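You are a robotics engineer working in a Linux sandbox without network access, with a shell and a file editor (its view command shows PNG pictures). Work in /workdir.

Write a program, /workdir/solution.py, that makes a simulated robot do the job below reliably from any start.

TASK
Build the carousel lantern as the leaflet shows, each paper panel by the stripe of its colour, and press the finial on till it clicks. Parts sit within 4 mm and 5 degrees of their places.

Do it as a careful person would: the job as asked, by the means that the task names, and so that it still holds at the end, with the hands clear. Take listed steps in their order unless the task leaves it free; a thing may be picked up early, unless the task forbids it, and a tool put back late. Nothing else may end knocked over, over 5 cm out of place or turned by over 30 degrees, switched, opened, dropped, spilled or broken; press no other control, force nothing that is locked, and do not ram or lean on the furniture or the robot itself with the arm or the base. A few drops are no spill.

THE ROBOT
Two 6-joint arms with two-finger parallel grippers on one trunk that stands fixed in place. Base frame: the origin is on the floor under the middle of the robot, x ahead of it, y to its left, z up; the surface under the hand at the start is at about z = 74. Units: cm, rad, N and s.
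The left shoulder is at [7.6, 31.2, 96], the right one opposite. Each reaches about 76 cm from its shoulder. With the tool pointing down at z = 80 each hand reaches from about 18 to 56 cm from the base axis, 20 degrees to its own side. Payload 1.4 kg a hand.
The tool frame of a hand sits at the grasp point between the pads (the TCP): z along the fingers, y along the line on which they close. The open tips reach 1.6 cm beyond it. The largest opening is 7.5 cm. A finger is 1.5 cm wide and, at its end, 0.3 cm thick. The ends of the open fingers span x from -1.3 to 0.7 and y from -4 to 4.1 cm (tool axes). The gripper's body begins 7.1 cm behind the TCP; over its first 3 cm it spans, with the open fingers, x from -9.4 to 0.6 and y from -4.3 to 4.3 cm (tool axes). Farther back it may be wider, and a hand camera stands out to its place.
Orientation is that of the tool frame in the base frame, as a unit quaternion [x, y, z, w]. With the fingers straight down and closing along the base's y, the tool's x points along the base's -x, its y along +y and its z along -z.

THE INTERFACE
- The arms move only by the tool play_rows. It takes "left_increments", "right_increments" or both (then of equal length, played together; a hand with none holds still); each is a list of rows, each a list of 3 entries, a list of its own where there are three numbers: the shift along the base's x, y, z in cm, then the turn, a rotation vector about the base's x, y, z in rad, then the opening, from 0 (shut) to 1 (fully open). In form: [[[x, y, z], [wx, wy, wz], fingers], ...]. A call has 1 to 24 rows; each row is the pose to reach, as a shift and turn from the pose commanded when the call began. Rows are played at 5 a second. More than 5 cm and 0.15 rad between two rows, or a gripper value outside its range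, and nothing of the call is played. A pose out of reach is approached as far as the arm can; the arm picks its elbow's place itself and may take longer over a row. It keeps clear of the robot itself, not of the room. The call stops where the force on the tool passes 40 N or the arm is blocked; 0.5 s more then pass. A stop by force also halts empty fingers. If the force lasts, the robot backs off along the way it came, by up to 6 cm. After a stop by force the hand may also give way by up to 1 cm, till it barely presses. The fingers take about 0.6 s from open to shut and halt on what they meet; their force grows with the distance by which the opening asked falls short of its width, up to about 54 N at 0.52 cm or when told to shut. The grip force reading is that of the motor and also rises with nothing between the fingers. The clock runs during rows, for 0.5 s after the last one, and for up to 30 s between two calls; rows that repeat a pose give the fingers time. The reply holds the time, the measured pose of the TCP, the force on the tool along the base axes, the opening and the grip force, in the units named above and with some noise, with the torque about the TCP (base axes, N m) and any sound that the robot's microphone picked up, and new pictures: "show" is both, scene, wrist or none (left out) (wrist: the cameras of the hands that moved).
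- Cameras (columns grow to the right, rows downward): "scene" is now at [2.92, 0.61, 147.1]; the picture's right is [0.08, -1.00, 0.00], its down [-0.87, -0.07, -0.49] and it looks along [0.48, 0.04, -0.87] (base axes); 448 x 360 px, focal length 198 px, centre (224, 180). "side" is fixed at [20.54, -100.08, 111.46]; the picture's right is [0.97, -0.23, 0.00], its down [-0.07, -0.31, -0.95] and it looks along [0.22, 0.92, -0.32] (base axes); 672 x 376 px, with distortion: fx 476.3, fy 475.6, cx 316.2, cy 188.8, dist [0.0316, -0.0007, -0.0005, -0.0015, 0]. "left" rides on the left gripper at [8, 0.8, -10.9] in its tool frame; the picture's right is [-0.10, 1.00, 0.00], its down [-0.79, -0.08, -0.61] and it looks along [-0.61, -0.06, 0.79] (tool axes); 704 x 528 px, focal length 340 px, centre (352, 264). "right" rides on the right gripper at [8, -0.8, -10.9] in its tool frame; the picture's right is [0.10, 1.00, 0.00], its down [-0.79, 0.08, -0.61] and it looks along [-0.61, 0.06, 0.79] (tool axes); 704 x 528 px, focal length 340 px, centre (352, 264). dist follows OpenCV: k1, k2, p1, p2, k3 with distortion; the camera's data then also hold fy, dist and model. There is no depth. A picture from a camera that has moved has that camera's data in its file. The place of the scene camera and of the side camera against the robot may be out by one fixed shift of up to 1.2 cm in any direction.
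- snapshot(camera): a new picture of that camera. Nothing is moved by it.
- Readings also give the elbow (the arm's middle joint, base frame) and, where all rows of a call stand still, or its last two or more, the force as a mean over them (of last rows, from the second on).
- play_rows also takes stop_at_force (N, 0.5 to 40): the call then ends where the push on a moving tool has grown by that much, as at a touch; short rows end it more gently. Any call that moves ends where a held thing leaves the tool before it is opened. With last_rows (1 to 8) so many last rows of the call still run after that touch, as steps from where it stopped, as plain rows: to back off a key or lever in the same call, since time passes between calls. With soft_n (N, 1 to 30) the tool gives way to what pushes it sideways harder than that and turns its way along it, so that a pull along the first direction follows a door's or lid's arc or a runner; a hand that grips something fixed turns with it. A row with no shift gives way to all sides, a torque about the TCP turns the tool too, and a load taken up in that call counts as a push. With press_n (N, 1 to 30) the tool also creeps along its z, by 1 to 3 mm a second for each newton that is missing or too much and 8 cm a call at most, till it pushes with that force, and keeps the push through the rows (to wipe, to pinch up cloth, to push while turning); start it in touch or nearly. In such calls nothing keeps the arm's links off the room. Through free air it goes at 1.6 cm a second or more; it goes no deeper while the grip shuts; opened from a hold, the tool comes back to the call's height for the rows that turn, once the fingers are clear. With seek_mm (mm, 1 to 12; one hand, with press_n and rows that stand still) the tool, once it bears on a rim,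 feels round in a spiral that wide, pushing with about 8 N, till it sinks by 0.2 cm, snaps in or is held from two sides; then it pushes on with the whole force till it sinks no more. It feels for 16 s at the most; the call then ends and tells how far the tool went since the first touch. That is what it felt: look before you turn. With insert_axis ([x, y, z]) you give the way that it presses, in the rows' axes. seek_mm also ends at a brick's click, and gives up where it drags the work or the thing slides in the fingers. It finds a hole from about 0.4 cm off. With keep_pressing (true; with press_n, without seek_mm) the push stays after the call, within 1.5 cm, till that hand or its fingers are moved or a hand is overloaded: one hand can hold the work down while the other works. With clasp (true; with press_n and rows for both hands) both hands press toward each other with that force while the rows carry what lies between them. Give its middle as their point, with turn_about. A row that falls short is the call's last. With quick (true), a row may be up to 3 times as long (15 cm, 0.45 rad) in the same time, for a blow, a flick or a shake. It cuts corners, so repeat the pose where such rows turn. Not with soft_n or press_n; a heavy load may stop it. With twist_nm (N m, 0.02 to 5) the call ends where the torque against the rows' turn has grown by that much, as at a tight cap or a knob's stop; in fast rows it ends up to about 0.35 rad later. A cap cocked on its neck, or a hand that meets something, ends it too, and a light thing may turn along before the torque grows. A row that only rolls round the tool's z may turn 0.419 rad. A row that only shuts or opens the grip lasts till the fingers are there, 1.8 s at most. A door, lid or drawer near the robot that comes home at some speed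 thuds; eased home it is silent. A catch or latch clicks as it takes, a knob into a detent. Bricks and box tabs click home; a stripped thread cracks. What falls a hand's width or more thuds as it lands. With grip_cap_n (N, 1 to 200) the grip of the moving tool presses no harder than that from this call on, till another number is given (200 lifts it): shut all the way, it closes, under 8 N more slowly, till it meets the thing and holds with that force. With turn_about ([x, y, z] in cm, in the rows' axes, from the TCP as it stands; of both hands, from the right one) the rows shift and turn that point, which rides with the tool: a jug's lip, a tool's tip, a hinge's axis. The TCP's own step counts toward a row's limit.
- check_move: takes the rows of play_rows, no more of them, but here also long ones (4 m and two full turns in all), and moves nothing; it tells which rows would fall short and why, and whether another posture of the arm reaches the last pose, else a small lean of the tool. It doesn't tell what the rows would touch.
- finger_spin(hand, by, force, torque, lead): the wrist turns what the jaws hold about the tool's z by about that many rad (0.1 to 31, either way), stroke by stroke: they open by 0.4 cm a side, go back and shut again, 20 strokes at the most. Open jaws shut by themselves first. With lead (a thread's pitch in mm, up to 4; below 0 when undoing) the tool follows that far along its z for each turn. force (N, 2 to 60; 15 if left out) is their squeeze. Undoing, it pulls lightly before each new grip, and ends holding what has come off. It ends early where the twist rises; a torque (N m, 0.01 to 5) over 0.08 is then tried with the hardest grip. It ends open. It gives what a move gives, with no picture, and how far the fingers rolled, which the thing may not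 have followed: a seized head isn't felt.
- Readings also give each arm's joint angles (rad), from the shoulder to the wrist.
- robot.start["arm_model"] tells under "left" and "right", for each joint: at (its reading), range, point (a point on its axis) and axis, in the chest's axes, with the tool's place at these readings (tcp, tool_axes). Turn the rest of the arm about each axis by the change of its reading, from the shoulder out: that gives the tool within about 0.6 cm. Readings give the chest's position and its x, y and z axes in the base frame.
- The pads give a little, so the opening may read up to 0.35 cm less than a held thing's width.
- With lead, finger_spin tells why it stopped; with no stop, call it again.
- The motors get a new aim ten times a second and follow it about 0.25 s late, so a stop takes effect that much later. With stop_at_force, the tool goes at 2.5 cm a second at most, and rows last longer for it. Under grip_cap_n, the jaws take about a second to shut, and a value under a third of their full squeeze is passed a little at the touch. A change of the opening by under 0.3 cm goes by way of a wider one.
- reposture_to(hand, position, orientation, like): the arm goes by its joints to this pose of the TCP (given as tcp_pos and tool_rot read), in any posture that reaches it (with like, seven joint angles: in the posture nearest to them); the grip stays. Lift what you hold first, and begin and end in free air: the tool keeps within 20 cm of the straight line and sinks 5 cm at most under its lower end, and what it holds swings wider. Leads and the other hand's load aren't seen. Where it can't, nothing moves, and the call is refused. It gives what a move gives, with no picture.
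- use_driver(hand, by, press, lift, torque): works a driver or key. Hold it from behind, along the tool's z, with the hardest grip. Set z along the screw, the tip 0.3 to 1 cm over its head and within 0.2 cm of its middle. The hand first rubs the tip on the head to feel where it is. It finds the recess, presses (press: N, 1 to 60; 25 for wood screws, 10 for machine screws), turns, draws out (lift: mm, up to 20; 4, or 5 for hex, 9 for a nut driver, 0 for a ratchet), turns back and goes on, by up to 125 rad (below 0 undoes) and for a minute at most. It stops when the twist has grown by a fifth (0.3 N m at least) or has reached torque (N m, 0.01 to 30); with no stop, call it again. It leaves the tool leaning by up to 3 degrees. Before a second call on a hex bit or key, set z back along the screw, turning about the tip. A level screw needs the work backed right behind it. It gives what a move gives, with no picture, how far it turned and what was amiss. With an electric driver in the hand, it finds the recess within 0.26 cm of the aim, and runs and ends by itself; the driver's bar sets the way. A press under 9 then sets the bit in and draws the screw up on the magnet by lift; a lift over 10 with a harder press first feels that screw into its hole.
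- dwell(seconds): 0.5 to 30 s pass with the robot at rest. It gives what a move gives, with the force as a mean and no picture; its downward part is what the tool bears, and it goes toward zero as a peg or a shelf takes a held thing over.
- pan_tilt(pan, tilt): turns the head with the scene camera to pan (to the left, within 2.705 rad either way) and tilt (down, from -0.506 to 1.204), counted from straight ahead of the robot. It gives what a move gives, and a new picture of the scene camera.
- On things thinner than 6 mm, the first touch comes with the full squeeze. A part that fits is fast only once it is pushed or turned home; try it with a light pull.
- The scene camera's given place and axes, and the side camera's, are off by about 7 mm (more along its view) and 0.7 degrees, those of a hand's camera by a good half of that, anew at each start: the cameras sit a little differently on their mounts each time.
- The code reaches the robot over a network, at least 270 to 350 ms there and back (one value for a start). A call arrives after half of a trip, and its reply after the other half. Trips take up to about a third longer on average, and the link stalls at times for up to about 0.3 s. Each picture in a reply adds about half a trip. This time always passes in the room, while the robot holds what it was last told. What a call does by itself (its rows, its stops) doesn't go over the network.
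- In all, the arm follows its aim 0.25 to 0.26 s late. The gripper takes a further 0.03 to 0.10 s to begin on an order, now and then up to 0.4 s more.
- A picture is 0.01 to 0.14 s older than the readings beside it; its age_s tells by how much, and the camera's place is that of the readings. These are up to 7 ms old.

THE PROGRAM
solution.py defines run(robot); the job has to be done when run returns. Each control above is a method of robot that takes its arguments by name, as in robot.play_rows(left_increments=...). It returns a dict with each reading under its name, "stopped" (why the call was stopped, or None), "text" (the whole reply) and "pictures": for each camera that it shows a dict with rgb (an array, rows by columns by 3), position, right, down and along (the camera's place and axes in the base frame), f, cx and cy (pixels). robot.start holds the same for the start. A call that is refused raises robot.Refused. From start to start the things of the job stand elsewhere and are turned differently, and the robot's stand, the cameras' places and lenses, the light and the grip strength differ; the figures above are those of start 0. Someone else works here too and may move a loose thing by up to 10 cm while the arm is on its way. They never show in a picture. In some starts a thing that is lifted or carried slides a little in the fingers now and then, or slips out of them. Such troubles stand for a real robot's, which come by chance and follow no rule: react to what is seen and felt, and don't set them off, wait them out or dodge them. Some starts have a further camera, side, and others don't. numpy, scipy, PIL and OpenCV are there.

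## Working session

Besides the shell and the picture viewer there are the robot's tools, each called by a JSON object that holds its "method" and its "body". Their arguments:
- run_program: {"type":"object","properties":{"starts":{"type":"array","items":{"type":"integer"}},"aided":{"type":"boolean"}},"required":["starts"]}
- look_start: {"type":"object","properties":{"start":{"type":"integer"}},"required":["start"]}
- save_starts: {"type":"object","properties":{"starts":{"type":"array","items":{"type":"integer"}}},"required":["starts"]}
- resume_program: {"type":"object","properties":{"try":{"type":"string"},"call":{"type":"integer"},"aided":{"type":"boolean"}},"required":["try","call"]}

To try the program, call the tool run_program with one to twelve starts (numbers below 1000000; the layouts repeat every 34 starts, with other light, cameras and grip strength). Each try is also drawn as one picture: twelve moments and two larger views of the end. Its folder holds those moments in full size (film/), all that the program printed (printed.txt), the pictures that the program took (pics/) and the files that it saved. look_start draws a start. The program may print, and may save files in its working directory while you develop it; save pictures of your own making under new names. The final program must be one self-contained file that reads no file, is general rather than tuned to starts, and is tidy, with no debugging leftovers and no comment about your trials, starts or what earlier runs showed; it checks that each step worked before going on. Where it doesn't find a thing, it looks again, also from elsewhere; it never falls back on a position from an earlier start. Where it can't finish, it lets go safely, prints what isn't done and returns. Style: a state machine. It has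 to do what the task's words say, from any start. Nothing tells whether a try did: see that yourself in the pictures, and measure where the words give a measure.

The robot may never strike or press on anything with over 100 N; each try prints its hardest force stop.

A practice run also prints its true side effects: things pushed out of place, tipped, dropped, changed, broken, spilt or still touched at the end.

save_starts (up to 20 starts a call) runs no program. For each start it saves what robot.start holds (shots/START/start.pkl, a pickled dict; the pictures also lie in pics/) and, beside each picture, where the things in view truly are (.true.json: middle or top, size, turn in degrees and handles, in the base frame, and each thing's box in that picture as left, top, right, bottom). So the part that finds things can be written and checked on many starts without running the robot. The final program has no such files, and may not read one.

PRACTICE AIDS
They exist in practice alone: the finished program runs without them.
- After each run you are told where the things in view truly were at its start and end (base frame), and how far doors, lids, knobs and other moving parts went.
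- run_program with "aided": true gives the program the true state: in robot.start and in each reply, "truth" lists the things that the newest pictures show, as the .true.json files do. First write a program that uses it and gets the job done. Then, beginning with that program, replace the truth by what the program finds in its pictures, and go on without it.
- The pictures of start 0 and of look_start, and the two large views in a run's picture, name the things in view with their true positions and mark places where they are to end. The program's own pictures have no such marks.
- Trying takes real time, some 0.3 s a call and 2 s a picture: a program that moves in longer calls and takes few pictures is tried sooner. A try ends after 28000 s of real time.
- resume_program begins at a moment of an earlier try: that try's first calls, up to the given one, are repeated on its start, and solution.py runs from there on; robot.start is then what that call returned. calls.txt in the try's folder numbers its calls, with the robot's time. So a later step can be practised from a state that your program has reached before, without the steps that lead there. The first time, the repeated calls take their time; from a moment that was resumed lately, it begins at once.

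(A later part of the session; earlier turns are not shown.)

```bash
cd /workdir; grep -hE "FIT (plain|stir) tea|SEAT tea.* mm|CHECK tea.*\[" runs/014_start{0,7,10,2,5}/log.txt | cut -c1-130; grep -hE "held|set mm" runs/014_start0/log.txt | head -3; grep -c "dragged base" runs/014*/log.txt | tr '\n' ' '; grep -h "heard" runs/014*/log.txt | sed 's/.*heard/heard/' | cut -c1-100 | sort | uniq -c | sort -rn | head; grep -h "NOTE" runs/014*/log.txt | grep -v heard | sed 's/.*NOTE call [0-9]* //' | sed 's/[0-9][0-9.]*/N/g' | cut -c1-200 | sort | uniq -c | sort -rn | head -20
```

```text
 227 >> FIT plain tea light 1 mm[1.3 0.7 -1.3] deg[2.9 -0.9 -3.1] [0.2 0.5]
 253 >> FIT stir tea light 1 mm[0.6 0.7 -1.8] deg[0.2 -1.4 0.3] [0.1 0.4]
 271 >> FIT plain tea light 1 mm[-0.5 0.7 -1.0] deg[0.0 0.0 0.1] [0.1 0.5]
 286 >> FIT stir tea light 1 mm[0.9 1.6 -0.8] deg[1.8 -0.9 -0.3] [0.2 0.5]
 316 >> FIT plain tea light 1 mm[-5.3 -2.0 40.3] deg[17.3 -1.6 2.7] [0.6 4.6]
 359 >> FIT stir tea light 1 mm[-13.8 -14.4 34.1] deg[-14.1 4.1 2.5] [2. 4.]
 154 >> FIT plain tea light 2 mm[-0.4 -1.8 -1.5] deg[-2.9 -0.0 -2.4] [0.2 0.4]
 167 >> FIT stir tea light 2 mm[0.5 -0.3 -3.1] deg[-0.4 -1.0 1.9] [0.1 0.3]
 173 >> SEAT tea light 2 mm[0.3 -0.5 2.7] deg[-0.7 -0.0 0.7] 0.06 0.27 [5.1 1.1 7.9]
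 178 >> CHECK tea light 2 [True, True] mm[-0.1 -0.9 0.6] deg[0.4 -0.4 -0.0]
 246 >> FIT plain tea light 1 mm[-0.1 -0.2 0.9] deg[-1.5 0.5 0.6] [0.  0.7]
 262 >> FIT stir tea light 1 mm[-0.6 -0.6 0.1] deg[-1.2 0.6 0.7] [0.1 0.6]
 294 >> FIT plain tea light 1 mm[-1.1 -1.4 -0.3] deg[2.0 -2.2 -1.5] [0.2 0.6]
 306 >> FIT stir tea light 1 mm[7.4 7.1 -5.3] deg[-3.3 -1.0 0.8] [1.  0.1]
 328 >> FIT plain tea light 1 mm[-0.3 -1.2 -0.9] deg[2.0 -0.7 2.4] [0.1 0.5]
 350 >> FIT stir tea light 1 mm[-0.9 -0.3 -4.2] deg[-0.5 -1.1 -0.4] [0.1 0.2]
 353 >> SEAT tea light 1 mm[0.6 1.1 0.3] deg[0.3 -0.5 -0.2] 0.12 0.03 [ 4.8 -3.1  6.2]
 358 >> CHECK tea light 1 [True, True] mm[0.7 1.0 0.2] deg[0.9 -0.3 -0.0]
 208 >> FIT plain tea light 1 mm[-0.3 0.6 -0.6] deg[0.5 0.5 -2.4] [0.1 0.5]
 222 >> FIT stir tea light 1 mm[0.6 0.5 -4.2] deg[0.5 0.4 -2.9] [0.1 0.2]
 225 >> SEAT tea light 1 mm[-0.0 0.1 1.1] deg[0.0 0.0 0.1] 0.01 0.11 [7.6 4.5 2. ]
 232 >> CHECK tea light 1 [True, True] mm[-0.8 -1.0 0.2] deg[-0.7 0.0 -0.0]
 305 >> FIT plain tea light 2 mm[-1.1 -0.2 -1.0] deg[0.2 0.8 -3.3] [0.1 0.5]
 320 >> FIT stir tea light 2 mm[-0.2 0.0 -2.0] deg[0.4 -1.2 -2.2] [0.  0.4]
 336 >> FIT plain tea light 2 mm[-0.4 -0.4 1.8] deg[0.7 -0.9 -1.0] [0.1 0.8]
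 356 >> FIT stir tea light 2 mm[0.6 -0.1 -3.7] deg[-0.6 1.6 1.0] [0.1 0.2]
 360 >> SEAT tea light 2 mm[1.2 0.3 1.4] deg[0.3 -0.2 0.0] 0.12 0.14 [ 7.  -9.1 -0.7]
 366 >> CHECK tea light 2 [True, True] mm[1.2 0.5 0.2] deg[0.2 -1.2 -0.0]
 117 >> FIT plain tea light 1 mm[0.2 -0.6 -2.6] deg[-0.7 -0.3 1.3] [0.1 0.3]
 129 >> FIT stir tea light 1 mm[0.2 -1.0 -4.9] deg[-1.3 -0.2 1.7] [0.1 0.1]
 132 >> SEAT tea light 1 mm[0.3 -0.7 1.1] deg[-0.4 -0.2 0.5] 0.08 0.11 [ 3.5 -3.3  0.7]
 138 >> CHECK tea light 1 [True, True] mm[0.3 0.5 0.8] deg[0.9 -0.5 -0.0]
 190 >> FIT plain tea light 2 mm[-0.6 -0.1 -1.6] deg[0.7 1.5 0.9] [0.1 0.4]
 212 >> FIT stir tea light 2 mm[0.6 -0.2 -3.3] deg[0.4 1.3 -4.9] [0.1 0.3]
 216 >> SEAT tea light 2 mm[0.5 0.3 1.1] deg[0.3 0.2 0.1] 0.06 0.11 [ 7.6 -6.7  0.6]
 222 >> CHECK tea light 2 [True, True] mm[0.5 1.2 0.2] deg[-0.3 -0.8 0.0]
 119 >> FIT plain tea light 2 mm[-1.5 1.0 -0.3] deg[0.7 0.7 -0.1] [0.2 0.6]
 142 >> FIT stir tea light 2 mm[-0.6 0.4 -5.3] deg[0.1 0.3 1.1] [0.1 0.1]
 144 >> SEAT tea light 2 mm[-0.7 0.2 0.7] deg[-0.2 -0.0 0.3] 0.07 0.07 [ 4.3 -3.8  4.3]
 150 >> CHECK tea light 2 [True, True] mm[-0.9 0.4 0.6] deg[-1.3 -0.8 -0.0]
 219 >> FIT plain tea light 1 mm[-2.5 0.4 0.8] deg[1.2 2.0 0.5] [0.3 0.7]
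 238 >> FIT stir tea light 1 mm[-0.7 1.2 -4.2] deg[0.9 0.6 -0.9] [0.1 0.2]
 241 >> SEAT tea light 1 mm[0.9 -0.4 0.4] deg[-0.1 -0.3 0.2] 0.10 0.04 [ 7.7 -4.8  0.2]
 246 >> CHECK tea light 1 [True, True] mm[0.9 -0.9 0.2] deg[-0.8 -0.8 0.0]
 180 set mm[-0.3 -1.7 1.7] deg[0.0 -0.0 0.1]
 185 held mm[-1.2 -0.2 1.2] deg[-0.6 -0.3 -0.3]
runs/014_start0/log.txt:0 runs/014_start1/log.txt:0 runs/014_start10/log.txt:3 runs/014_start12/log.txt:0 runs/014_start14/log.txt:0 runs/014_start18/log.txt:0 runs/014_start2/log.txt:0 runs/014_start23/log.txt:0 runs/014_start3/log.txt:0 runs/014_start4/log.txt:0 runs/014_start5/log.txt:0 runs/014_start7/log.txt:0       8 heard: snap'] None
      1 heard: thud'] None
      1 play_rows ["right hand out of reach, approached as far as the arm can: row N (row N: the arm would meet the robot's body; short by N cm and N rad)"] None
      1 play_rows ["left hand out of reach, approached as far as the arm can: row N (row N: the arm can't take that pose from this posture; short by N cm and N rad)"] None
```

```bash
cd /workdir; grep -hE "FIT (plain|stir|rock) (green|red|blue|yellow)" runs/014_start{2,3,4,5,12,14,18,23}/log.txt | cut -c9-120 | head -70;  grep -hE "FIT (plain|stir|rock) (top|caro|spin|fin)" runs/014_start{2,4,5,12,14}/log.txt | cut -c9-120 | sort -k3,3 -s
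```

```text
FIT plain green panel mm[0.6 -0.2 -6.8] deg[-1.4 -1.5 0.1] [ 0.1 12.5]
FIT plain red panel mm[0.6 0.3 -2.0] deg[0.7 -1.0 -0.5] [ 0.1 12.9]
FIT rock red panel mm[-3.8 0.6 -3.0] deg[0.4 -0.4 -0.8] [ 0.5 12.7]
FIT plain red panel mm[1.2 0.4 -4.7] deg[0.6 -1.3 -0.2] [ 0.1 12.6]
FIT plain blue panel mm[2.2 -0.6 0.9] deg[-0.6 0.7 -0.7] [ 0.3 13.2]
FIT rock blue panel mm[0.7 0.1 -6.0] deg[-1.1 1.2 0.2] [ 0.1 12.5]
FIT plain yellow panel mm[0.5 -0.9 -4.5] deg[-1.3 0.4 -0.1] [ 0.1 12.7]
FIT plain green panel mm[0.1 0.1 -1.7] deg[-0.5 -1.1 -0.0] [ 0.  12.9]
FIT rock green panel mm[-1.6 0.7 -3.7] deg[-0.5 -1.0 0.1] [ 0.2 12.7]
FIT plain red panel mm[0.1 -1.5 -7.2] deg[-1.7 -1.9 0.0] [ 0.2 12.5]
FIT plain blue panel mm[-0.9 -1.1 -6.2] deg[-1.9 1.4 -0.1] [ 0.1 12.6]
FIT plain yellow panel mm[1.0 -0.5 -0.4] deg[-2.0 2.0 -0.1] [ 0.1 13.2]
FIT rock yellow panel mm[-1.0 -1.4 -8.4] deg[-1.5 1.7 -0.0] [ 0.2 12.3]
FIT plain green panel mm[1.1 -0.4 -3.0] deg[-0.6 -1.1 0.2] [ 0.1 12.8]
FIT rock green panel mm[-0.8 -1.2 -5.4] deg[-1.0 -1.0 -0.4] [ 0.2 12.6]
FIT plain red panel mm[0.1 0.0 -0.8] deg[0.3 -0.5 -0.3] [ 0. 13.]
FIT rock red panel mm[0.6 0.4 -6.1] deg[0.3 -0.5 0.2] [ 0.1 12.4]
FIT plain blue panel mm[-0.3 -0.5 -0.5] deg[-0.3 0.7 -0.0] [ 0.1 13. ]
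FIT rock blue panel mm[-1.2 -0.6 -5.8] deg[-1.0 0.9 -0.2] [ 0.1 12.5]
FIT plain yellow panel mm[-0.0 -1.5 -3.9] deg[-1.4 0.3 -0.3] [ 0.2 12.8]
FIT rock yellow panel mm[-1.1 -2.9 -10.1] deg[-2.0 1.3 -0.1] [ 0.3 12.2]
FIT plain yellow panel mm[-0.2 -0.8 -3.5] deg[-1.0 0.4 -0.1] [ 0.1 12.8]
FIT rock yellow panel mm[-0.9 -1.2 -8.3] deg[-1.6 0.8 0.3] [ 0.2 12.4]
FIT plain green panel mm[1.3 0.9 -12.0] deg[0.3 -0.8 -1.7] [ 0.3 11.8]
FIT plain red panel mm[0.1 -0.9 -5.3] deg[-0.3 -0.5 -0.5] [ 0.1 12.5]
FIT plain blue panel mm[-1.0 -1.6 -7.2] deg[-1.3 0.7 -0.3] [ 0.2 12.4]
FIT plain yellow panel mm[-0.7 -1.3 -5.8] deg[-0.7 0.5 -0.1] [ 0.2 12.5]
FIT plain green panel mm[0.6 -1.1 -2.2] deg[-1.2 -0.8 -0.1] [ 0.1 12.9]
FIT rock green panel mm[-0.2 -1.3 -9.5] deg[-1.5 -0.9 0.2] [ 0.1 12.2]
FIT plain red panel mm[1.7 -1.0 -0.8] deg[-0.5 -1.2 0.3] [ 0.2 13. ]
FIT rock red panel mm[-1.4 0.5 -7.0] deg[-0.7 -1.1 0.2] [ 0.2 12.4]
FIT plain blue panel mm[-2.7 -0.0 0.1] deg[0.3 0.5 0.3] [ 0.3 13. ]
FIT rock blue panel mm[0.7 -0.4 -9.3] deg[-0.5 1.1 -0.1] [ 0.1 12.1]
FIT plain yellow panel mm[-0.2 -0.0 -5.2] deg[-0.9 1.1 -0.0] [ 0.  12.6]
FIT plain yellow panel mm[0.3 0.3 -0.1] deg[-0.5 0.7 0.6] [ 0.1 13. ]
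FIT plain yellow panel mm[-0.9 0.0 -4.5] deg[-0.5 0.9 -0.4] [ 0.1 12.6]
FIT plain yellow panel mm[0.8 0.3 0.6] deg[-0.4 0.2 -0.1] [ 0.1 13.1]
FIT rock yellow panel mm[0.6 0.5 -0.6] deg[-0.5 0.2 -0.1] [ 0.1 13. ]
FIT plain yellow panel mm[-0.8 -0.8 -3.0] deg[-0.8 0.6 -0.1] [ 0.1 12.8]
FIT stir yellow panel mm[-0.3 0.1 -7.4] deg[-1.2 1.0 -0.2] [ 0.1 12.4]
FIT plain green panel mm[0.3 -0.4 -4.5] deg[-1.1 -0.9 -0.1] [ 0.1 12.7]
FIT plain red panel mm[0.1 -0.3 -3.0] deg[-0.4 -0.4 -0.2] [ 0.  12.7]
FIT rock red panel mm[0.7 -0.4 -6.9] deg[-0.4 -0.8 -0.0] [ 0.1 12.4]
FIT plain blue panel mm[0.3 0.1 -0.2] deg[-0.1 1.6 -0.3] [ 0.1 13. ]
FIT rock blue panel mm[1.8 2.4 0.3] deg[-0.5 1.6 -0.1] [ 0.3 13.1]
FIT plain blue panel mm[1.1 0.1 0.1] deg[-0.4 0.5 -0.3] [ 0.1 13.1]
FIT stir blue panel mm[-1.1 -0.9 -5.3] deg[-0.8 1.3 0.4] [ 0.2 12.6]
FIT plain blue panel mm[-0.0 -0.6 -3.3] deg[-0.5 1.2 0.1] [ 0.1 12.7]
FIT rock blue panel mm[0.4 -0.1 -8.1] deg[-0.5 1.2 0.0] [ 0.  12.2]
FIT plain yellow panel mm[-0.4 -0.2 -4.9] deg[-0.6 1.5 0.2] [ 0.1 12.6]
FIT plain green panel mm[-0.3 0.0 -2.0] deg[-0.2 0.8 -0.3] [ 0.1 12.8]
FIT rock green panel mm[1.4 -0.4 -7.0] deg[-0.5 0.7 -0.0] [ 0.1 12.4]
FIT plain red panel mm[-1.0 0.2 -3.6] deg[-0.7 -0.7 -0.0] [ 0.1 12.7]
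FIT plain blue panel mm[0.1 -1.1 -6.4] deg[-1.4 0.4 0.3] [ 0.1 12.5]
FIT plain yellow panel mm[1.0 1.9 -0.1] deg[0.3 -1.0 -0.1] [ 0.2 13. ]
FIT rock yellow panel mm[2.9 1.7 0.7] deg[0.3 -0.4 -0.6] [ 0.4 13.1]
FIT plain yellow panel mm[-1.4 -0.6 -6.3] deg[-0.9 1.0 -0.0] [ 0.2 12.5]
FIT plain yellow panel mm[-0.7 -0.7 -8.1] deg[-0.7 0.3 0.2] [ 0.1 12.3]
FIT plain green panel mm[0.3 -0.5 -4.9] deg[-0.7 -1.1 -0.5] [ 0.1 12.6]
FIT plain red panel mm[-0.0 -0.8 -2.5] deg[-1.1 -0.6 -0.0] [ 0.1 12.9]
FIT rock red panel mm[-0.1 -1.2 -8.1] deg[-1.7 -1.2 0.0] [ 0.1 12.4]
FIT plain blue panel mm[-0.3 -0.0 -5.2] deg[-1.1 1.3 -0.1] [ 0.  12.6]
FIT plain carousel mm[-0.2 -0.3 -2.9] deg[-0.7 0.8 0.5] [0.  1.2]
FIT plain carousel mm[0.4 -0.3 -1.4] deg[-0.9 -0.0 0.2] [0.  1.4]
FIT stir carousel mm[-0.1 1.4 -3.0] deg[-0.8 0.4 0.2] [0.1 1.2]
FIT plain carousel mm[-0.7 -1.3 -2.3] deg[-0.4 0.7 -0.2] [0.1 1.3]
FIT stir carousel mm[0.9 1.3 -5.1] deg[0.2 0.6 -0.6] [0.2 1. ]
FIT plain carousel mm[-0.2 -0.3 -1.3] deg[-0.6 0.2 -1.7] [0.  1.4]
FIT stir carousel mm[-0.2 -2.4 -5.3] deg[-1.5 0.3 0.3] [0.2 1. ]
FIT plain carousel mm[0.5 -0.5 -0.9] deg[-1.2 0.2 0.8] [0.1 1.4]
FIT stir carousel mm[-0.5 -0.4 -8.1] deg[-0.8 1.1 -0.3] [0.1 0.7]
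FIT plain finial mm[-0.1 -0.3 -2.6] deg[-1.3 0.8 0.8] [0.  0.7]
FIT stir finial mm[-0.3 0.2 -5.4] deg[-0.7 1.3 -1.0] [0.  0.5]
FIT plain finial mm[-0.2 0.3 -1.0] deg[-0.8 0.4 -0.6] [0.  0.9]
FIT stir finial mm[-0.0 -0.0 -3.6] deg[-0.7 0.8 -0.8] [0.  0.6]
FIT plain finial mm[-0.1 -0.2 -1.1] deg[-0.1 0.7 -0.7] [0.  0.9]
FIT stir finial mm[-0.1 -0.4 -5.9] deg[-0.6 1.0 -1.3] [0.  0.4]
FIT plain finial mm[-0.8 -0.3 -4.3] deg[-0.6 1.8 1.8] [0.1 0.6]
FIT plain finial mm[-0.0 0.4 -0.9] deg[0.4 0.8 -1.2] [0.  0.9]
FIT stir finial mm[0.8 0.5 -1.9] deg[0.5 0.5 -1.1] [0.1 0.8]
FIT plain finial mm[1.1 -1.6 1.4] deg[-0.2 0.2 -0.5] [0.2 1.1]
FIT stir finial mm[-0.0 0.2 -6.2] deg[-0.0 1.5 0.2] [0.  0.4]
FIT stir spindle mm[0.0 -0.6 -2.6] deg[-1.1 0.6 0.8] [0.1 1.7]
FIT stir spindle mm[-0.7 -0.2 -3.7] deg[-0.5 0.5 -0.5] [0.1 1.6]
FIT stir spindle mm[-0.6 -0.4 -5.1] deg[-0.9 -0.1 -0.1] [0.1 1.5]
FIT stir spindle mm[-0.1 0.7 -2.4] deg[-0.1 0.3 -0.4] [0.1 1.8]
FIT stir spindle mm[0.1 0.4 -2.5] deg[-0.4 0.1 0.0] [0.  1.7]
FIT stir spindle mm[-0.5 -0.4 -3.6] deg[-0.2 0.4 0.3] [0.1 1.6]
FIT stir spindle mm[-0.1 -0.5 -6.0] deg[-0.8 0.7 -0.3] [0.  1.4]
FIT stir spindle mm[-0.2 0.7 -2.3] deg[0.8 0.1 -0.1] [0.1 1.8]
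FIT stir spindle mm[-0.9 0.4 -6.8] deg[0.9 0.7 0.6] [0.1 1.3]
FIT plain top frame mm[0.3 -0.8 -3.3] deg[-0.7 0.6 -0.4] [0.1 1.1]
FIT stir top frame mm[-0.4 0.4 -8.0] deg[-1.1 0.5 -0.0] [0.1 0.7]
FIT plain top frame mm[-0.5 -0.8 -4.7] deg[-0.8 0.7 0.0] [0.1 1. ]
FIT plain top frame mm[-0.4 0.5 -2.1] deg[-0.4 0.2 -0.3] [0.1 1.2]
FIT stir top frame mm[-0.9 -0.6 -8.3] deg[-0.8 0.9 -0.1] [0.1 0.7]
FIT plain top frame mm[-0.6 0.5 -7.8] deg[1.3 1.5 0.0] [0.1 0.9]
FIT plain top frame mm[-0.2 -0.6 -7.2] deg[-0.5 1.1 0.3] [0.1 0.8]
```

```bash
cd /workdir; ls; wc -l src/*.py; cat src/geom.py src/shapes.py
```

```text
__pycache__
an10.py
an11.py
an5.pkl
an5.py
an6.py
an7.py
an8.py
an9.py
arm1.pkl
ba.py
cams9.pkl
cams9b.pkl
chk.py
dev.py
dry.py
e1.py
e2.py
e3.py
ed.py
fitarm.py
fitarm2.py
fitarm3.py
fitbase.py
gridv.py
kin0.py
log.txt
mk.sh
mos.py
off.py
off2.py
offold.py
old
ortho.py
pics
plot.py
reach1.py
res.py
runs
s19.sh
shots
solution.py
src
st.py
start0
t1.py
t10.py
t11.py
t12.py
t13.py
t14.py
t15.py
t16.py
t17.py
t18.py
t19.py
t2.py
t20.py
t21.py
t22.py
t23.py
t24.py
t25.py
t3.py
t4.py
t5.py
t6.py
t7.py
t8.py
t9.py
tri0.py
tt.py
v
viz.py
   365 src/arm.py
   200 src/choice.py
    37 src/debug.py
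    17 src/ex1.py
    29 src/ex10.py
    31 src/ex2.py
    22 src/ex3.py
    15 src/ex4.py
    18 src/ex5.py
    67 src/ex6.py
    76 src/ex7.py
    38 src/ex8.py
   103 src/ex9.py
    49 src/explore_lib.py
   135 src/geom.py
   277 src/job.py
    92 src/kin.py
   410 src/parts.py
   186 src/plan.py
   333 src/shapes.py
   464 src/skills.py
    19 src/truth.py
   323 src/vision.py
   149 src/world.py
  3455 total
import collections
import contextlib
import enum
import itertools
import math

import cv2
import numpy as np
from scipy.spatial import cKDTree
from scipy.spatial.distance import cdist
from scipy.spatial.transform import Rotation

UP = np.array([0.0, 0.0, 1.0])
HERE = np.eye(4)
TABLE_Z = 74.0
QUARTER = math.pi / 2
DEGREE = math.pi / 180
RANDOM = np.random.default_rng(1)


# ---------------------------------------------------------------- poses

def rot(vector):
    return cv2.Rodrigues(np.asarray(vector, float))[0]


def rotvec(R):
    axis = 0.5 * np.array([R[2, 1] - R[1, 2], R[0, 2] - R[2, 0], R[1, 0] - R[0, 1]])
    sine, cosine = math.sqrt(axis @ axis), 0.5 * (R[0, 0] + R[1, 1] + R[2, 2] - 1.0)
    if cosine < -0.9:
        return Rotation.from_matrix(R).as_rotvec()
    return axis * (math.atan2(sine, cosine) / sine if sine > 1e-9 else 1.0)


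def rot_x(turn):
    return rot([turn, 0.0, 0.0])


def rot_y(turn):
    return rot([0.0, turn, 0.0])


def rot_z(turn):
    return rot([0.0, 0.0, turn])


def pose(position=(0, 0, 0), turn=None):
    out = np.eye(4)
    out[:3, 3] = position
    if turn is not None:
        out[:3, :3] = turn
    return out


def inv(T):
    return pose(-T[:3, :3].T @ T[:3, 3], T[:3, :3].T)


def apply(T, points):
    return np.asarray(points, float) @ T[:3, :3].T + T[:3, 3]


def shifted(T, shift):
    return pose(T[:3, 3] + np.asarray(shift, float), T[:3, :3])


def hat(v):
    return np.array([[0.0, -v[2], v[1]], [v[2], 0.0, -v[0]], [-v[1], v[0], 0.0]])


def sweep(turn):
    W = hat(turn)
    return np.eye(3) + W / 2 + W @ W / 6


def screw(twist):
    """The pose that a small twist (shift, turn) leads to."""
    return pose(sweep(twist[3:]) @ twist[:3], rot(twist[3:]))


def unscrew(T):
    turn = rotvec(T[:3, :3])
    return np.concatenate([np.linalg.solve(sweep(turn), T[:3, 3]), turn])


def adjoint(T):
    out = np.zeros((6, 6))
    out[:3, :3] = out[3:, 3:] = T[:3, :3]
    out[:3, 3:] = hat(T[:3, 3]) @ T[:3, :3]
    return out


def between(A, B, share):
    """The pose so far along the straight way from A to B."""
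    return pose(A[:3, 3] + share * (B[:3, 3] - A[:3, 3]),
                rot(share * rotvec(B[:3, :3] @ A[:3, :3].T)) @ A[:3, :3])


def distance(A, B):
    return float(np.linalg.norm(A[:3, 3] - B[:3, 3]))


def angle(A, B):
    return float(np.linalg.norm(rotvec(B[:3, :3] @ A[:3, :3].T)))


def unit(v):
    v = np.asarray(v, float)
    return v / max(np.linalg.norm(v), 1e-12)


def wrap(turn, period=2 * math.pi):
    return (turn + period / 2) % period - period / 2


def yaw_of(T):
    return math.atan2(T[1, 0] - T[0, 1], T[0, 0] + T[1, 1])


def tilt_of(T):
    return math.acos(min(1.0, max(-1.0, T[2, 2])))


def cheapest(options):
    """The option whose first entry, its cost, is least."""
    return min(options, key=lambda option: option[0], default=(math.inf,))


def around(point, size):
    return np.asarray(point) + size * np.array([(1, 1, 0), (1, -1, 0), (-1, 1, 0), (-1, -1, 0), (0, 0, 0)], float)


def down(yaw=0.0, pitch=0.0, roll=0.0):
    """Tool axes with the fingers down; pitch leans them away from the camera's side."""
    return rot_z(yaw) @ rot_y(-pitch) @ rot_x(roll) @ np.diag([-1.0, 1.0, -1.0])


# ---------------------------------------------------------------- what the things look like

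# Hue and its half width (degrees), then the ranges of saturation and of brightness.
TONES = {
    "any": (0, 360, 0.0, 1.0, 0.0, 1.0),
    "lacquer": (3, 16, 0.33, 1.0, 0.10, 0.70),
    "red": (358, 13, 0.45, 1.0, 0.52, 1.0),
    "green": (132, 28, 0.33, 1.0, 0.20, 1.0),
    "blue": (222, 18, 0.42, 1.0, 0.25, 1.0),
    "yellow": (49, 9, 0.58, 1.0, 0.55, 1.0),
    "gold": (45, 11, 0.62, 1.0, 0.18, 1.0),
    "brass": (45, 9, 0.53, 1.0, 0.4, 1.0),
    "sheen": (4, 18, 0.08, 1.0, 0.10, 0.95),
    "bamboo": (41, 14, 0.16, 0.72, 0.25, 1.0),
    "white": (0, 360, 0.0, 0.14, 0.88, 1.0),
    "paper": (0, 360, 0.0, 0.16, 0.58, 1.0),
    "slate": (150, 72, 0.0, 0.33, 0.15, 0.62),
}
TONE_NAMES = list(TONES)
TONE_TABLE = np.array(list(TONES.values()), np.float32)
EDGE_STEP, FINE_STEP = 0.22, 0.14


class Shape:
    """Solids that block and hide, edges to measure, and coloured spots to search by."""

    def __init__(self):
        self.turn = np.eye(3)
        self.solids, self.lines, self.rounds, self.spots = [], [], [], []

    def quarters(self):
        """What is added in the loop over this is repeated on all four sides."""
        for k in range(4):
            self.turn = rot_z(k * QUARTER).round()
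            yield k
        self.turn = np.eye(3)

    def box(self, low, high, is_round=False):
        low, high = np.array(low, float), np.array(high, float)
        self.solids.append([*self.turn @ (low + high) / 2, *abs(self.turn @ (high - low)) / 2, is_round])

    def drum(self, radius, bottom, top, at=(0, 0)):
        self.box((at[0] - radius, at[1] - radius, bottom), (at[0] + radius, at[1] + radius, top), True)

    def edge(self, points, tangents, inward, tone):
        columns = [np.broadcast_to(v, points.shape) @ self.turn.T for v in (points, tangents, inward)]
        marks = np.tile([TONE_NAMES.index(tone), len(self.lines)], (len(points), 1))
        self.lines.append(np.hstack(columns + [marks]))

    def line(self, a, b, inward, tone):
        a, b = np.array(a, float), np.array(b, float)
        count = max(1, min(40, int((np.linalg.norm(b - a) - 0.2) / EDGE_STEP)))
        shares = (np.arange(count)[:, None] + 1.0) / (count + 1.0)
        self.edge(a + shares * (b - a), (b - a) / (count + 1.0), np.array(inward, float), tone)

    def ring(self, radius, z, tone, at=(0, 0), inward=1.0, rise=0.0):
        count = max(10, min(72, int(2 * math.pi * radius / EDGE_STEP)))
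        turns = np.arange(count) * 2 * math.pi / count
        out = np.stack([np.cos(turns), np.sin(turns), 0 * turns], 1)
        self.edge(radius * out + [*at, z], np.cross(UP, out) * 2 * math.pi * radius / count,
                  rise * UP - inward * out, tone)

    def outline(self, corners, tone, inward=1.0):
        corners = np.array(corners, float)
        for a, b in zip(corners, np.roll(corners, -1, 0)):
            self.line(a, b, inward * unit(corners.mean(0) - (a + b) / 2), tone)

    def square(self, x0, x1, y0, y1, z, tone, inward=1.0):
        self.outline([(x0, y0, z), (x1, y0, z), (x1, y1, z), (x0, y1, z)], tone, inward)

    def block(self, low, high, tone):
        self.box(low, high)
        ends = np.array([low, high], float)
        for axis in range(3):
            for i, j in itertools.product((0, 1), repeat=2):
                a = ends[np.roll([0, i, j], axis), [0, 1, 2]]
                b = ends[np.roll([1, i, j], axis), [0, 1, 2]]
                self.line(a, b, np.sign(ends.mean(0) - (a + b) / 2), tone)

    def turned(self, profile, tone, at=(0, 0)):
        """A round piece, by the (radius, z) corners of its profile from below."""
        self.rounds.append((np.array(profile, float), TONE_NAMES.index(tone), np.array([*at, 0.0])))
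        for (r0, z0), (r1, z1) in zip(profile, profile[1:]):
            if z1 > z0:
                self.drum(min(r0, r1), z0, z1, at)

    def patch(self, xs, ys, zs, tone, weight=1.0):
        points = np.array(list(itertools.product(xs, ys, zs)), float) @ self.turn.T
        self.spots += [[*p, TONE_NAMES.index(tone), weight] for p in points]

    def halo(self, radius, z, tone, weight=1.0, count=10):
        for turn in np.arange(count) * 2 * math.pi / count:
            self.patch([radius * math.cos(turn)], [radius * math.sin(turn)], [z], tone, weight)

    def done(self):
        self.solids = np.array(self.solids, float)
        self.spots = np.array(self.spots, float).reshape(-1, 5)
        self.lines = np.vstack(self.lines) if self.lines else np.zeros((0, 11))
        return self

    def edges(self, eye):
        """Rows of point, tangent, inward, tone and edge number, with the round pieces' outlines."""
        rows = [self.lines]
        number = self.lines[-1, 10] if len(self.lines) else 0
        for profile, tone, at in self.rounds:
            for side in (-1, 1):
                number += 1
                for part in silhouette(profile, eye - at, side):
                    rows.append(np.hstack([part[:, :3] + at, part[:, 3:], np.tile([tone, number], (len(part), 1))]))
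        return np.vstack(rows)


def silhouette(profile, eye, side):
    """The lines and arcs where one side of a round piece turns away from the eye: point, tangent, inward."""
    bearing, apart = math.atan2(eye[1], eye[0]), max(math.hypot(eye[0], eye[1]), 1e-6)
    rise = np.diff(profile, axis=0)
    cosines = (profile[:-1, 0] + rise[:, 0] * (eye[2] - profile[:-1, 1]) / np.maximum(rise[:, 1], 1e-9)) / apart
    limits = np.arccos(np.clip(cosines, -1.0, 1.0))
    normals = rise[:, ::-1] * [1.0, -1.0] / np.linalg.norm(rise, axis=1)[:, None]
    for k, (radius, z) in enumerate(profile[:-1]):
        if abs(cosines[k]) < 0.95:
            out = rot_z(bearing + side * limits[k])[:, 0]
            count = max(1, int(np.linalg.norm(rise[k]) / FINE_STEP))
            step = (rise[k, 0] * out + rise[k, 1] * UP) / count
            points = radius * out + z * UP + (np.arange(count)[:, None] + 0.5) * step
            yield np.hstack([points, np.tile([*step, *-out], (count, 1))])
        count = int(abs(limits[k] - limits[k - 1]) * radius / FINE_STEP + 0.5)
        if k > 0 and count and normals[k] @ rise[k - 1] > 0:
            step = (limits[k] - limits[k - 1]) / count
            turns = bearing + side * (limits[k - 1] + (np.arange(count) + 0.5) * step)
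            out = np.stack([np.cos(turns), np.sin(turns), 0 * turns], 1)
            normal = normals[k] + normals[k - 1]
            yield np.hstack([radius * out + z * UP, np.cross(UP, out) * radius * step,
                             -normal[0] * out - normal[1] * UP])


STRIPES = ("green", "blue", "red", "yellow")      # round the base, from its +x side to the left
RACK_ORDER = ("green", "red", "blue", "yellow")
RACK_SLOTS = (-8.7, -2.9, 2.9, 8.7)
BASE_TOP = 76.8
BOARD_TOP = 74.8
BASE_HALF, BOARD_HALF, TABLE_HALF = (9.6, 9.6), (12.5, 16.5), (40.0, 60.0)
SOCKET = 7.0
WELL = 3.6
WELL_DEPTH = 0.6
POST_HEIGHT = 13.0
TENON = 2.0
SPINDLE_HEIGHT = 9.1
PANEL_HALF, PANEL_HEIGHT = 6.55, 12.8
FRAME_THICKNESS = 0.8
BAR_Y, PANEL_Y = -4.0, 8.5
SPINDLE_AT, PEG_AT, PEG_HEIGHT = (8.7, -11.5), (4.5, 10.5), 5.8


def base_shape():
    s = Shape()
    s.box((-9.6, -9.6, -2.8), (9.6, 9.6, 0))
    s.box((-10, -10, -2.8), (10, 10, -2.3))
    for k in s.quarters():
        s.line((9.59, -9.59, 0), (9.59, 9.59, 0), (-1, 0, 0), "lacquer")
        s.square(SOCKET - 0.63, SOCKET + 0.63, SOCKET - 0.63, SOCKET + 0.63, 0, "lacquer", -1)
        s.square(7.7, 9.1, -4.5, 4.5, 0.05, STRIPES[k])
        s.patch([8.4], np.linspace(-3.9, 3.9, 7), [0], STRIPES[k], 1.5)
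        s.patch([8.6], [-8.6, -6, 6], [0], "lacquer", 0.7)
        s.patch([6.3], [-4, 0, 4], [0], "lacquer", 0.7)
        s.patch([11.3], [-8, -4, 0, 4, 8], [-2.8], "lacquer", -0.5)
    for y in (-WELL, WELL):
        s.ring(1.9, 0, "lacquer", (0, y), -1)
    s.ring(0.43, 0, "lacquer", (0, 0), -1)
    return s.done()


def board_shape():
    s = Shape()
    s.block((-12.5, -16.5, -0.8), (12.5, 16.5, 0), "bamboo")
    for y in (-16.5, 16.0):
        s.block((-12.5, y, 0), (12.5, y + 0.5, 0.32), "bamboo")
    return s


def rack_shape():
    s = board_shape()
    s.block((SPINDLE_AT[0] - 1.2, SPINDLE_AT[1] - 1.2, 0), (SPINDLE_AT[0] + 1.2, SPINDLE_AT[1] + 1.2, TENON), "bamboo")
    s.patch(np.linspace(-11, 11, 6), [-15, -11, -8], [0], "bamboo", 0.5)
    s.patch([-11.5], [-3, 2, 7, 12, 15], [0], "bamboo", 0.5)
    s.patch([-14], np.linspace(-15, 15, 7), [-0.8], "bamboo", -0.5)
    s.patch(np.linspace(-11, 11, 6), [-18], [-0.8], "bamboo", -0.5)
    for x, y, side in itertools.product(RACK_SLOTS, (PANEL_Y - 4.5, PANEL_Y + 4.5), (-0.56, 0.56)):
        s.block((x + side - 0.25, y - 0.8, 0), (x + side + 0.25, y + 0.8, 2.5), "bamboo")
    return s.done()


def bar_shape():
    s = Shape()
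    s.block((-10.7, -1.6, 0), (10.7, 1.6, TENON), "bamboo")
    return s.done()


def tray_shape():
    s = board_shape()
    for y in (-11.5, -1.5):
        s.block((-9, y - 0.5, 0), (9, y + 0.5, 0.9), "bamboo")
    s.turned([(0.3, 0), (0.3, PEG_HEIGHT), (0, PEG_HEIGHT)], "bamboo", PEG_AT)
    s.patch(np.linspace(-11, 11, 6), np.linspace(-15, 15, 7), [0], "bamboo", 0.5)
    s.patch([-14, 14], np.linspace(-15, 15, 7), [-0.8], "bamboo", -0.7)
    s.patch(np.linspace(-11, 11, 6), [-18, 18], [-0.8], "bamboo", -0.7)
    return s.done()


def post_shape():
    """Grooved on its +x and -y faces; the origin is on the shoulder above the tenon."""
    s = Shape()
    s.block((-0.9, -0.9, 0), (0.9, 0.9, POST_HEIGHT), "bamboo")
    for side in (-1, 1):
        s.line((0.9, 0.25 * side, 0), (0.9, 0.25 * side, POST_HEIGHT), (0, side, 0), "bamboo")
        s.line((0.25 * side, -0.9, 0), (0.25 * side, -0.9, POST_HEIGHT), (side, 0, 0), "bamboo")
    s.block((-0.6, -0.6, -TENON), (0.6, 0.6, 0), "bamboo")
    s.turned([(0.35, POST_HEIGHT), (0.35, POST_HEIGHT + 0.85), (0.13, POST_HEIGHT + 1.3)], "bamboo")
    s.patch([0], [0], np.linspace(1, 12, 8), "bamboo")
    return s.done()


def panel_shape(colour):
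    """It faces along x; the origin is in the middle of its lower edge."""
    s = Shape()
    s.block((-0.17, -PANEL_HALF, 0), (0.17, PANEL_HALF, PANEL_HEIGHT), "bamboo")
    for x in (-0.17, 0.17):
        s.outline([(x, -5.76, 0.82), (x, 5.76, 0.82), (x, 5.76, 12.0), (x, -5.76, 12.0)], colour)
    s.patch([0], [-5.1, -3.9, 3.9, 5.1], [1.4, 2.6, 10.2, 11.4], colour)
    return s.done()


def spindle_shape():
    s = Shape()
    s.turned([(0, -TENON), (0.18, -TENON), (0.4, 0.3 - TENON), (0.4, 0), (0.8, 0), (0.8, 2.95), (0.3, 3.55), (0.3, 8.87),
              (0.17, SPINDLE_HEIGHT), (0, SPINDLE_HEIGHT)], "bamboo")
    s.patch([0], [0], np.linspace(0.5, 8.5, 8), "bamboo")
    return s.done()


def light_shape():
    s = Shape()
    s.turned([(0, 0.08), (1.78, 0.08), (1.78, 1.77)], "any")
    s.ring(1.8, 1.77, "white")
    s.halo(0.5, 1.77, "white", count=4)
    s.halo(1.2, 1.77, "white", count=8)
    s.halo(3.2, 1.0, "white", -1.0, 12)
    return s.done()


def carousel_shape():
    """The origin is where it bears on the spindle, level with the ring's upper rim."""
    s = Shape()
    s.drum(4.45, -0.5, -0.2)
    s.ring(4.7, 0, "red", rise=-1.0)
    s.ring(4.5, 0, "red", inward=-1.0)
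    s.turned([(0, -0.6), (4.7, -0.6), (4.7, 0)], "red")
    s.solids.pop()
    s.turned([(0.7, 0), (0.7, 1.95), (0.47, 2.2), (0, 2.2)], "bamboo")
    for turn in np.arange(14) * math.pi / 7:
        s.drum(0.3, -3.55, -0.6, 4.35 * rot_z(turn)[:2, 0])
    s.halo(4.6, -0.1, "red", 0.6, 16)
    s.halo(3.4, -0.2, "brass", 1.0, 13)
    s.halo(2.0, -0.2, "brass", 1.0, 7)
    s.halo(6.2, -0.2, "red", -0.3, 12)
    s.halo(6.2, -0.2, "brass", -0.8, 12)
    return s.done()


def frame_shape():
    """The origin is in the middle of its underside."""
    s, top = Shape(), FRAME_THICKNESS
    for _ in s.quarters():
        s.box((5.9, -8.4, 0), (8.4, 8.4, top))
        s.box((0, -0.9, 0), (5.9, 0.9, top))
        for z, rise in ((0, 1), (top, -1)):
            s.line((8.4, -8.4, z), (8.4, 8.4, z), (-1, 0, rise), "sheen")
            s.square(0.9, 5.9, 0.9, 5.9, z, "sheen", -1)
            s.ring(0.43, z, "sheen", (SOCKET, SOCKET), -1)
        s.patch([7.2], [-7.8, -5, -2.5, 0, 2.5, 5], [top], "sheen")
        s.patch([2.2, 4.2], [0], [top], "sheen")
        s.patch([2.6, 4.2], [2.6, 4.2], [top], "sheen", -0.7)
        s.patch([10], [-7, -2.5, 2.5, 7], [0.4], "sheen", -0.7)
    s.turned([(0.39, top), (0.39, top + 0.85), (0.29, top + 1.0), (0, top + 1.0)], "bamboo")
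    return s.done()


def finial_shape():
    s = Shape()
    s.turned([(0, 0), (1.0, 0), (1.0, 1.1), (1.36, 1.6), (1.4, 2.05), (1.34, 2.45), (0.19, 4.0), (0, 4.0)], "gold")
    s.halo(0.7, 2.2, "gold", count=6)
    s.patch([0], [0], [0.6, 1.4, 3.2], "gold")
    s.halo(3.0, 1.6, "gold", -0.7, 12)
    return s.done()


def table_shape():
    """The table, by the middle of its top, with the wall and the shelf at its left end."""
    s = Shape()
    s.box((-40, -60, -10), (40, 60, 0))
    s.box((-33, 60.5, -10), (60, 70, 80))
    s.box((2, 46, 21), (60, 61, 70))
    for side in (-1, 1):
        s.line((40 * side, -54, 0), (40 * side, 54, 0), (-side, 0, 0), "slate")
        s.line((-34, 60 * side, 0), (34, 60 * side, 0), (0, -side, 0), "slate")
        for inset, weight in ((2.0, 1.0), (-2.0, -1.0)):
            s.patch([side * (40 - inset)], np.linspace(-54, 54, 15), [0], "slate", weight)
            s.patch(np.linspace(-34, 34, 15), [side * (60 - inset)], [0], "slate", weight)
    return s.done()


def leaflet_shape():
    """The sheet on its stand, by the middle of its lower edge; its z runs up the sheet."""
    s = Shape()
    s.box((0, -21, 0), (1, 21, 31))
    s.outline([(0, -21, 0), (0, 21, 0), (0, 21, 31), (0, -21, 31)], "paper")
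    for inset, weight in ((1.0, 1.0), (-1.5, -1.0)):
        s.patch([0], np.linspace(-19, 19, 12), [inset, 31 - inset], "paper", weight)
        s.patch([0], [inset - 21, 21 - inset], np.linspace(2, 29, 9), "paper", weight)
    return s.done()


def trunk_shape():
    """The robot's trunk, and the level in front of it that the hands stay above."""
    s = Shape()
    s.box((17, -110, 60), (110, 110, TABLE_Z - 0.2))
    s.box((-10, -47, 79.2), (16.9, 47, 87.4))
    s.box((-3, -3, 86), (3, 3, 135))
    for y in (-30, 30):
        s.drum(4.5, 86, 100, (6, y))
    return s.done()
```

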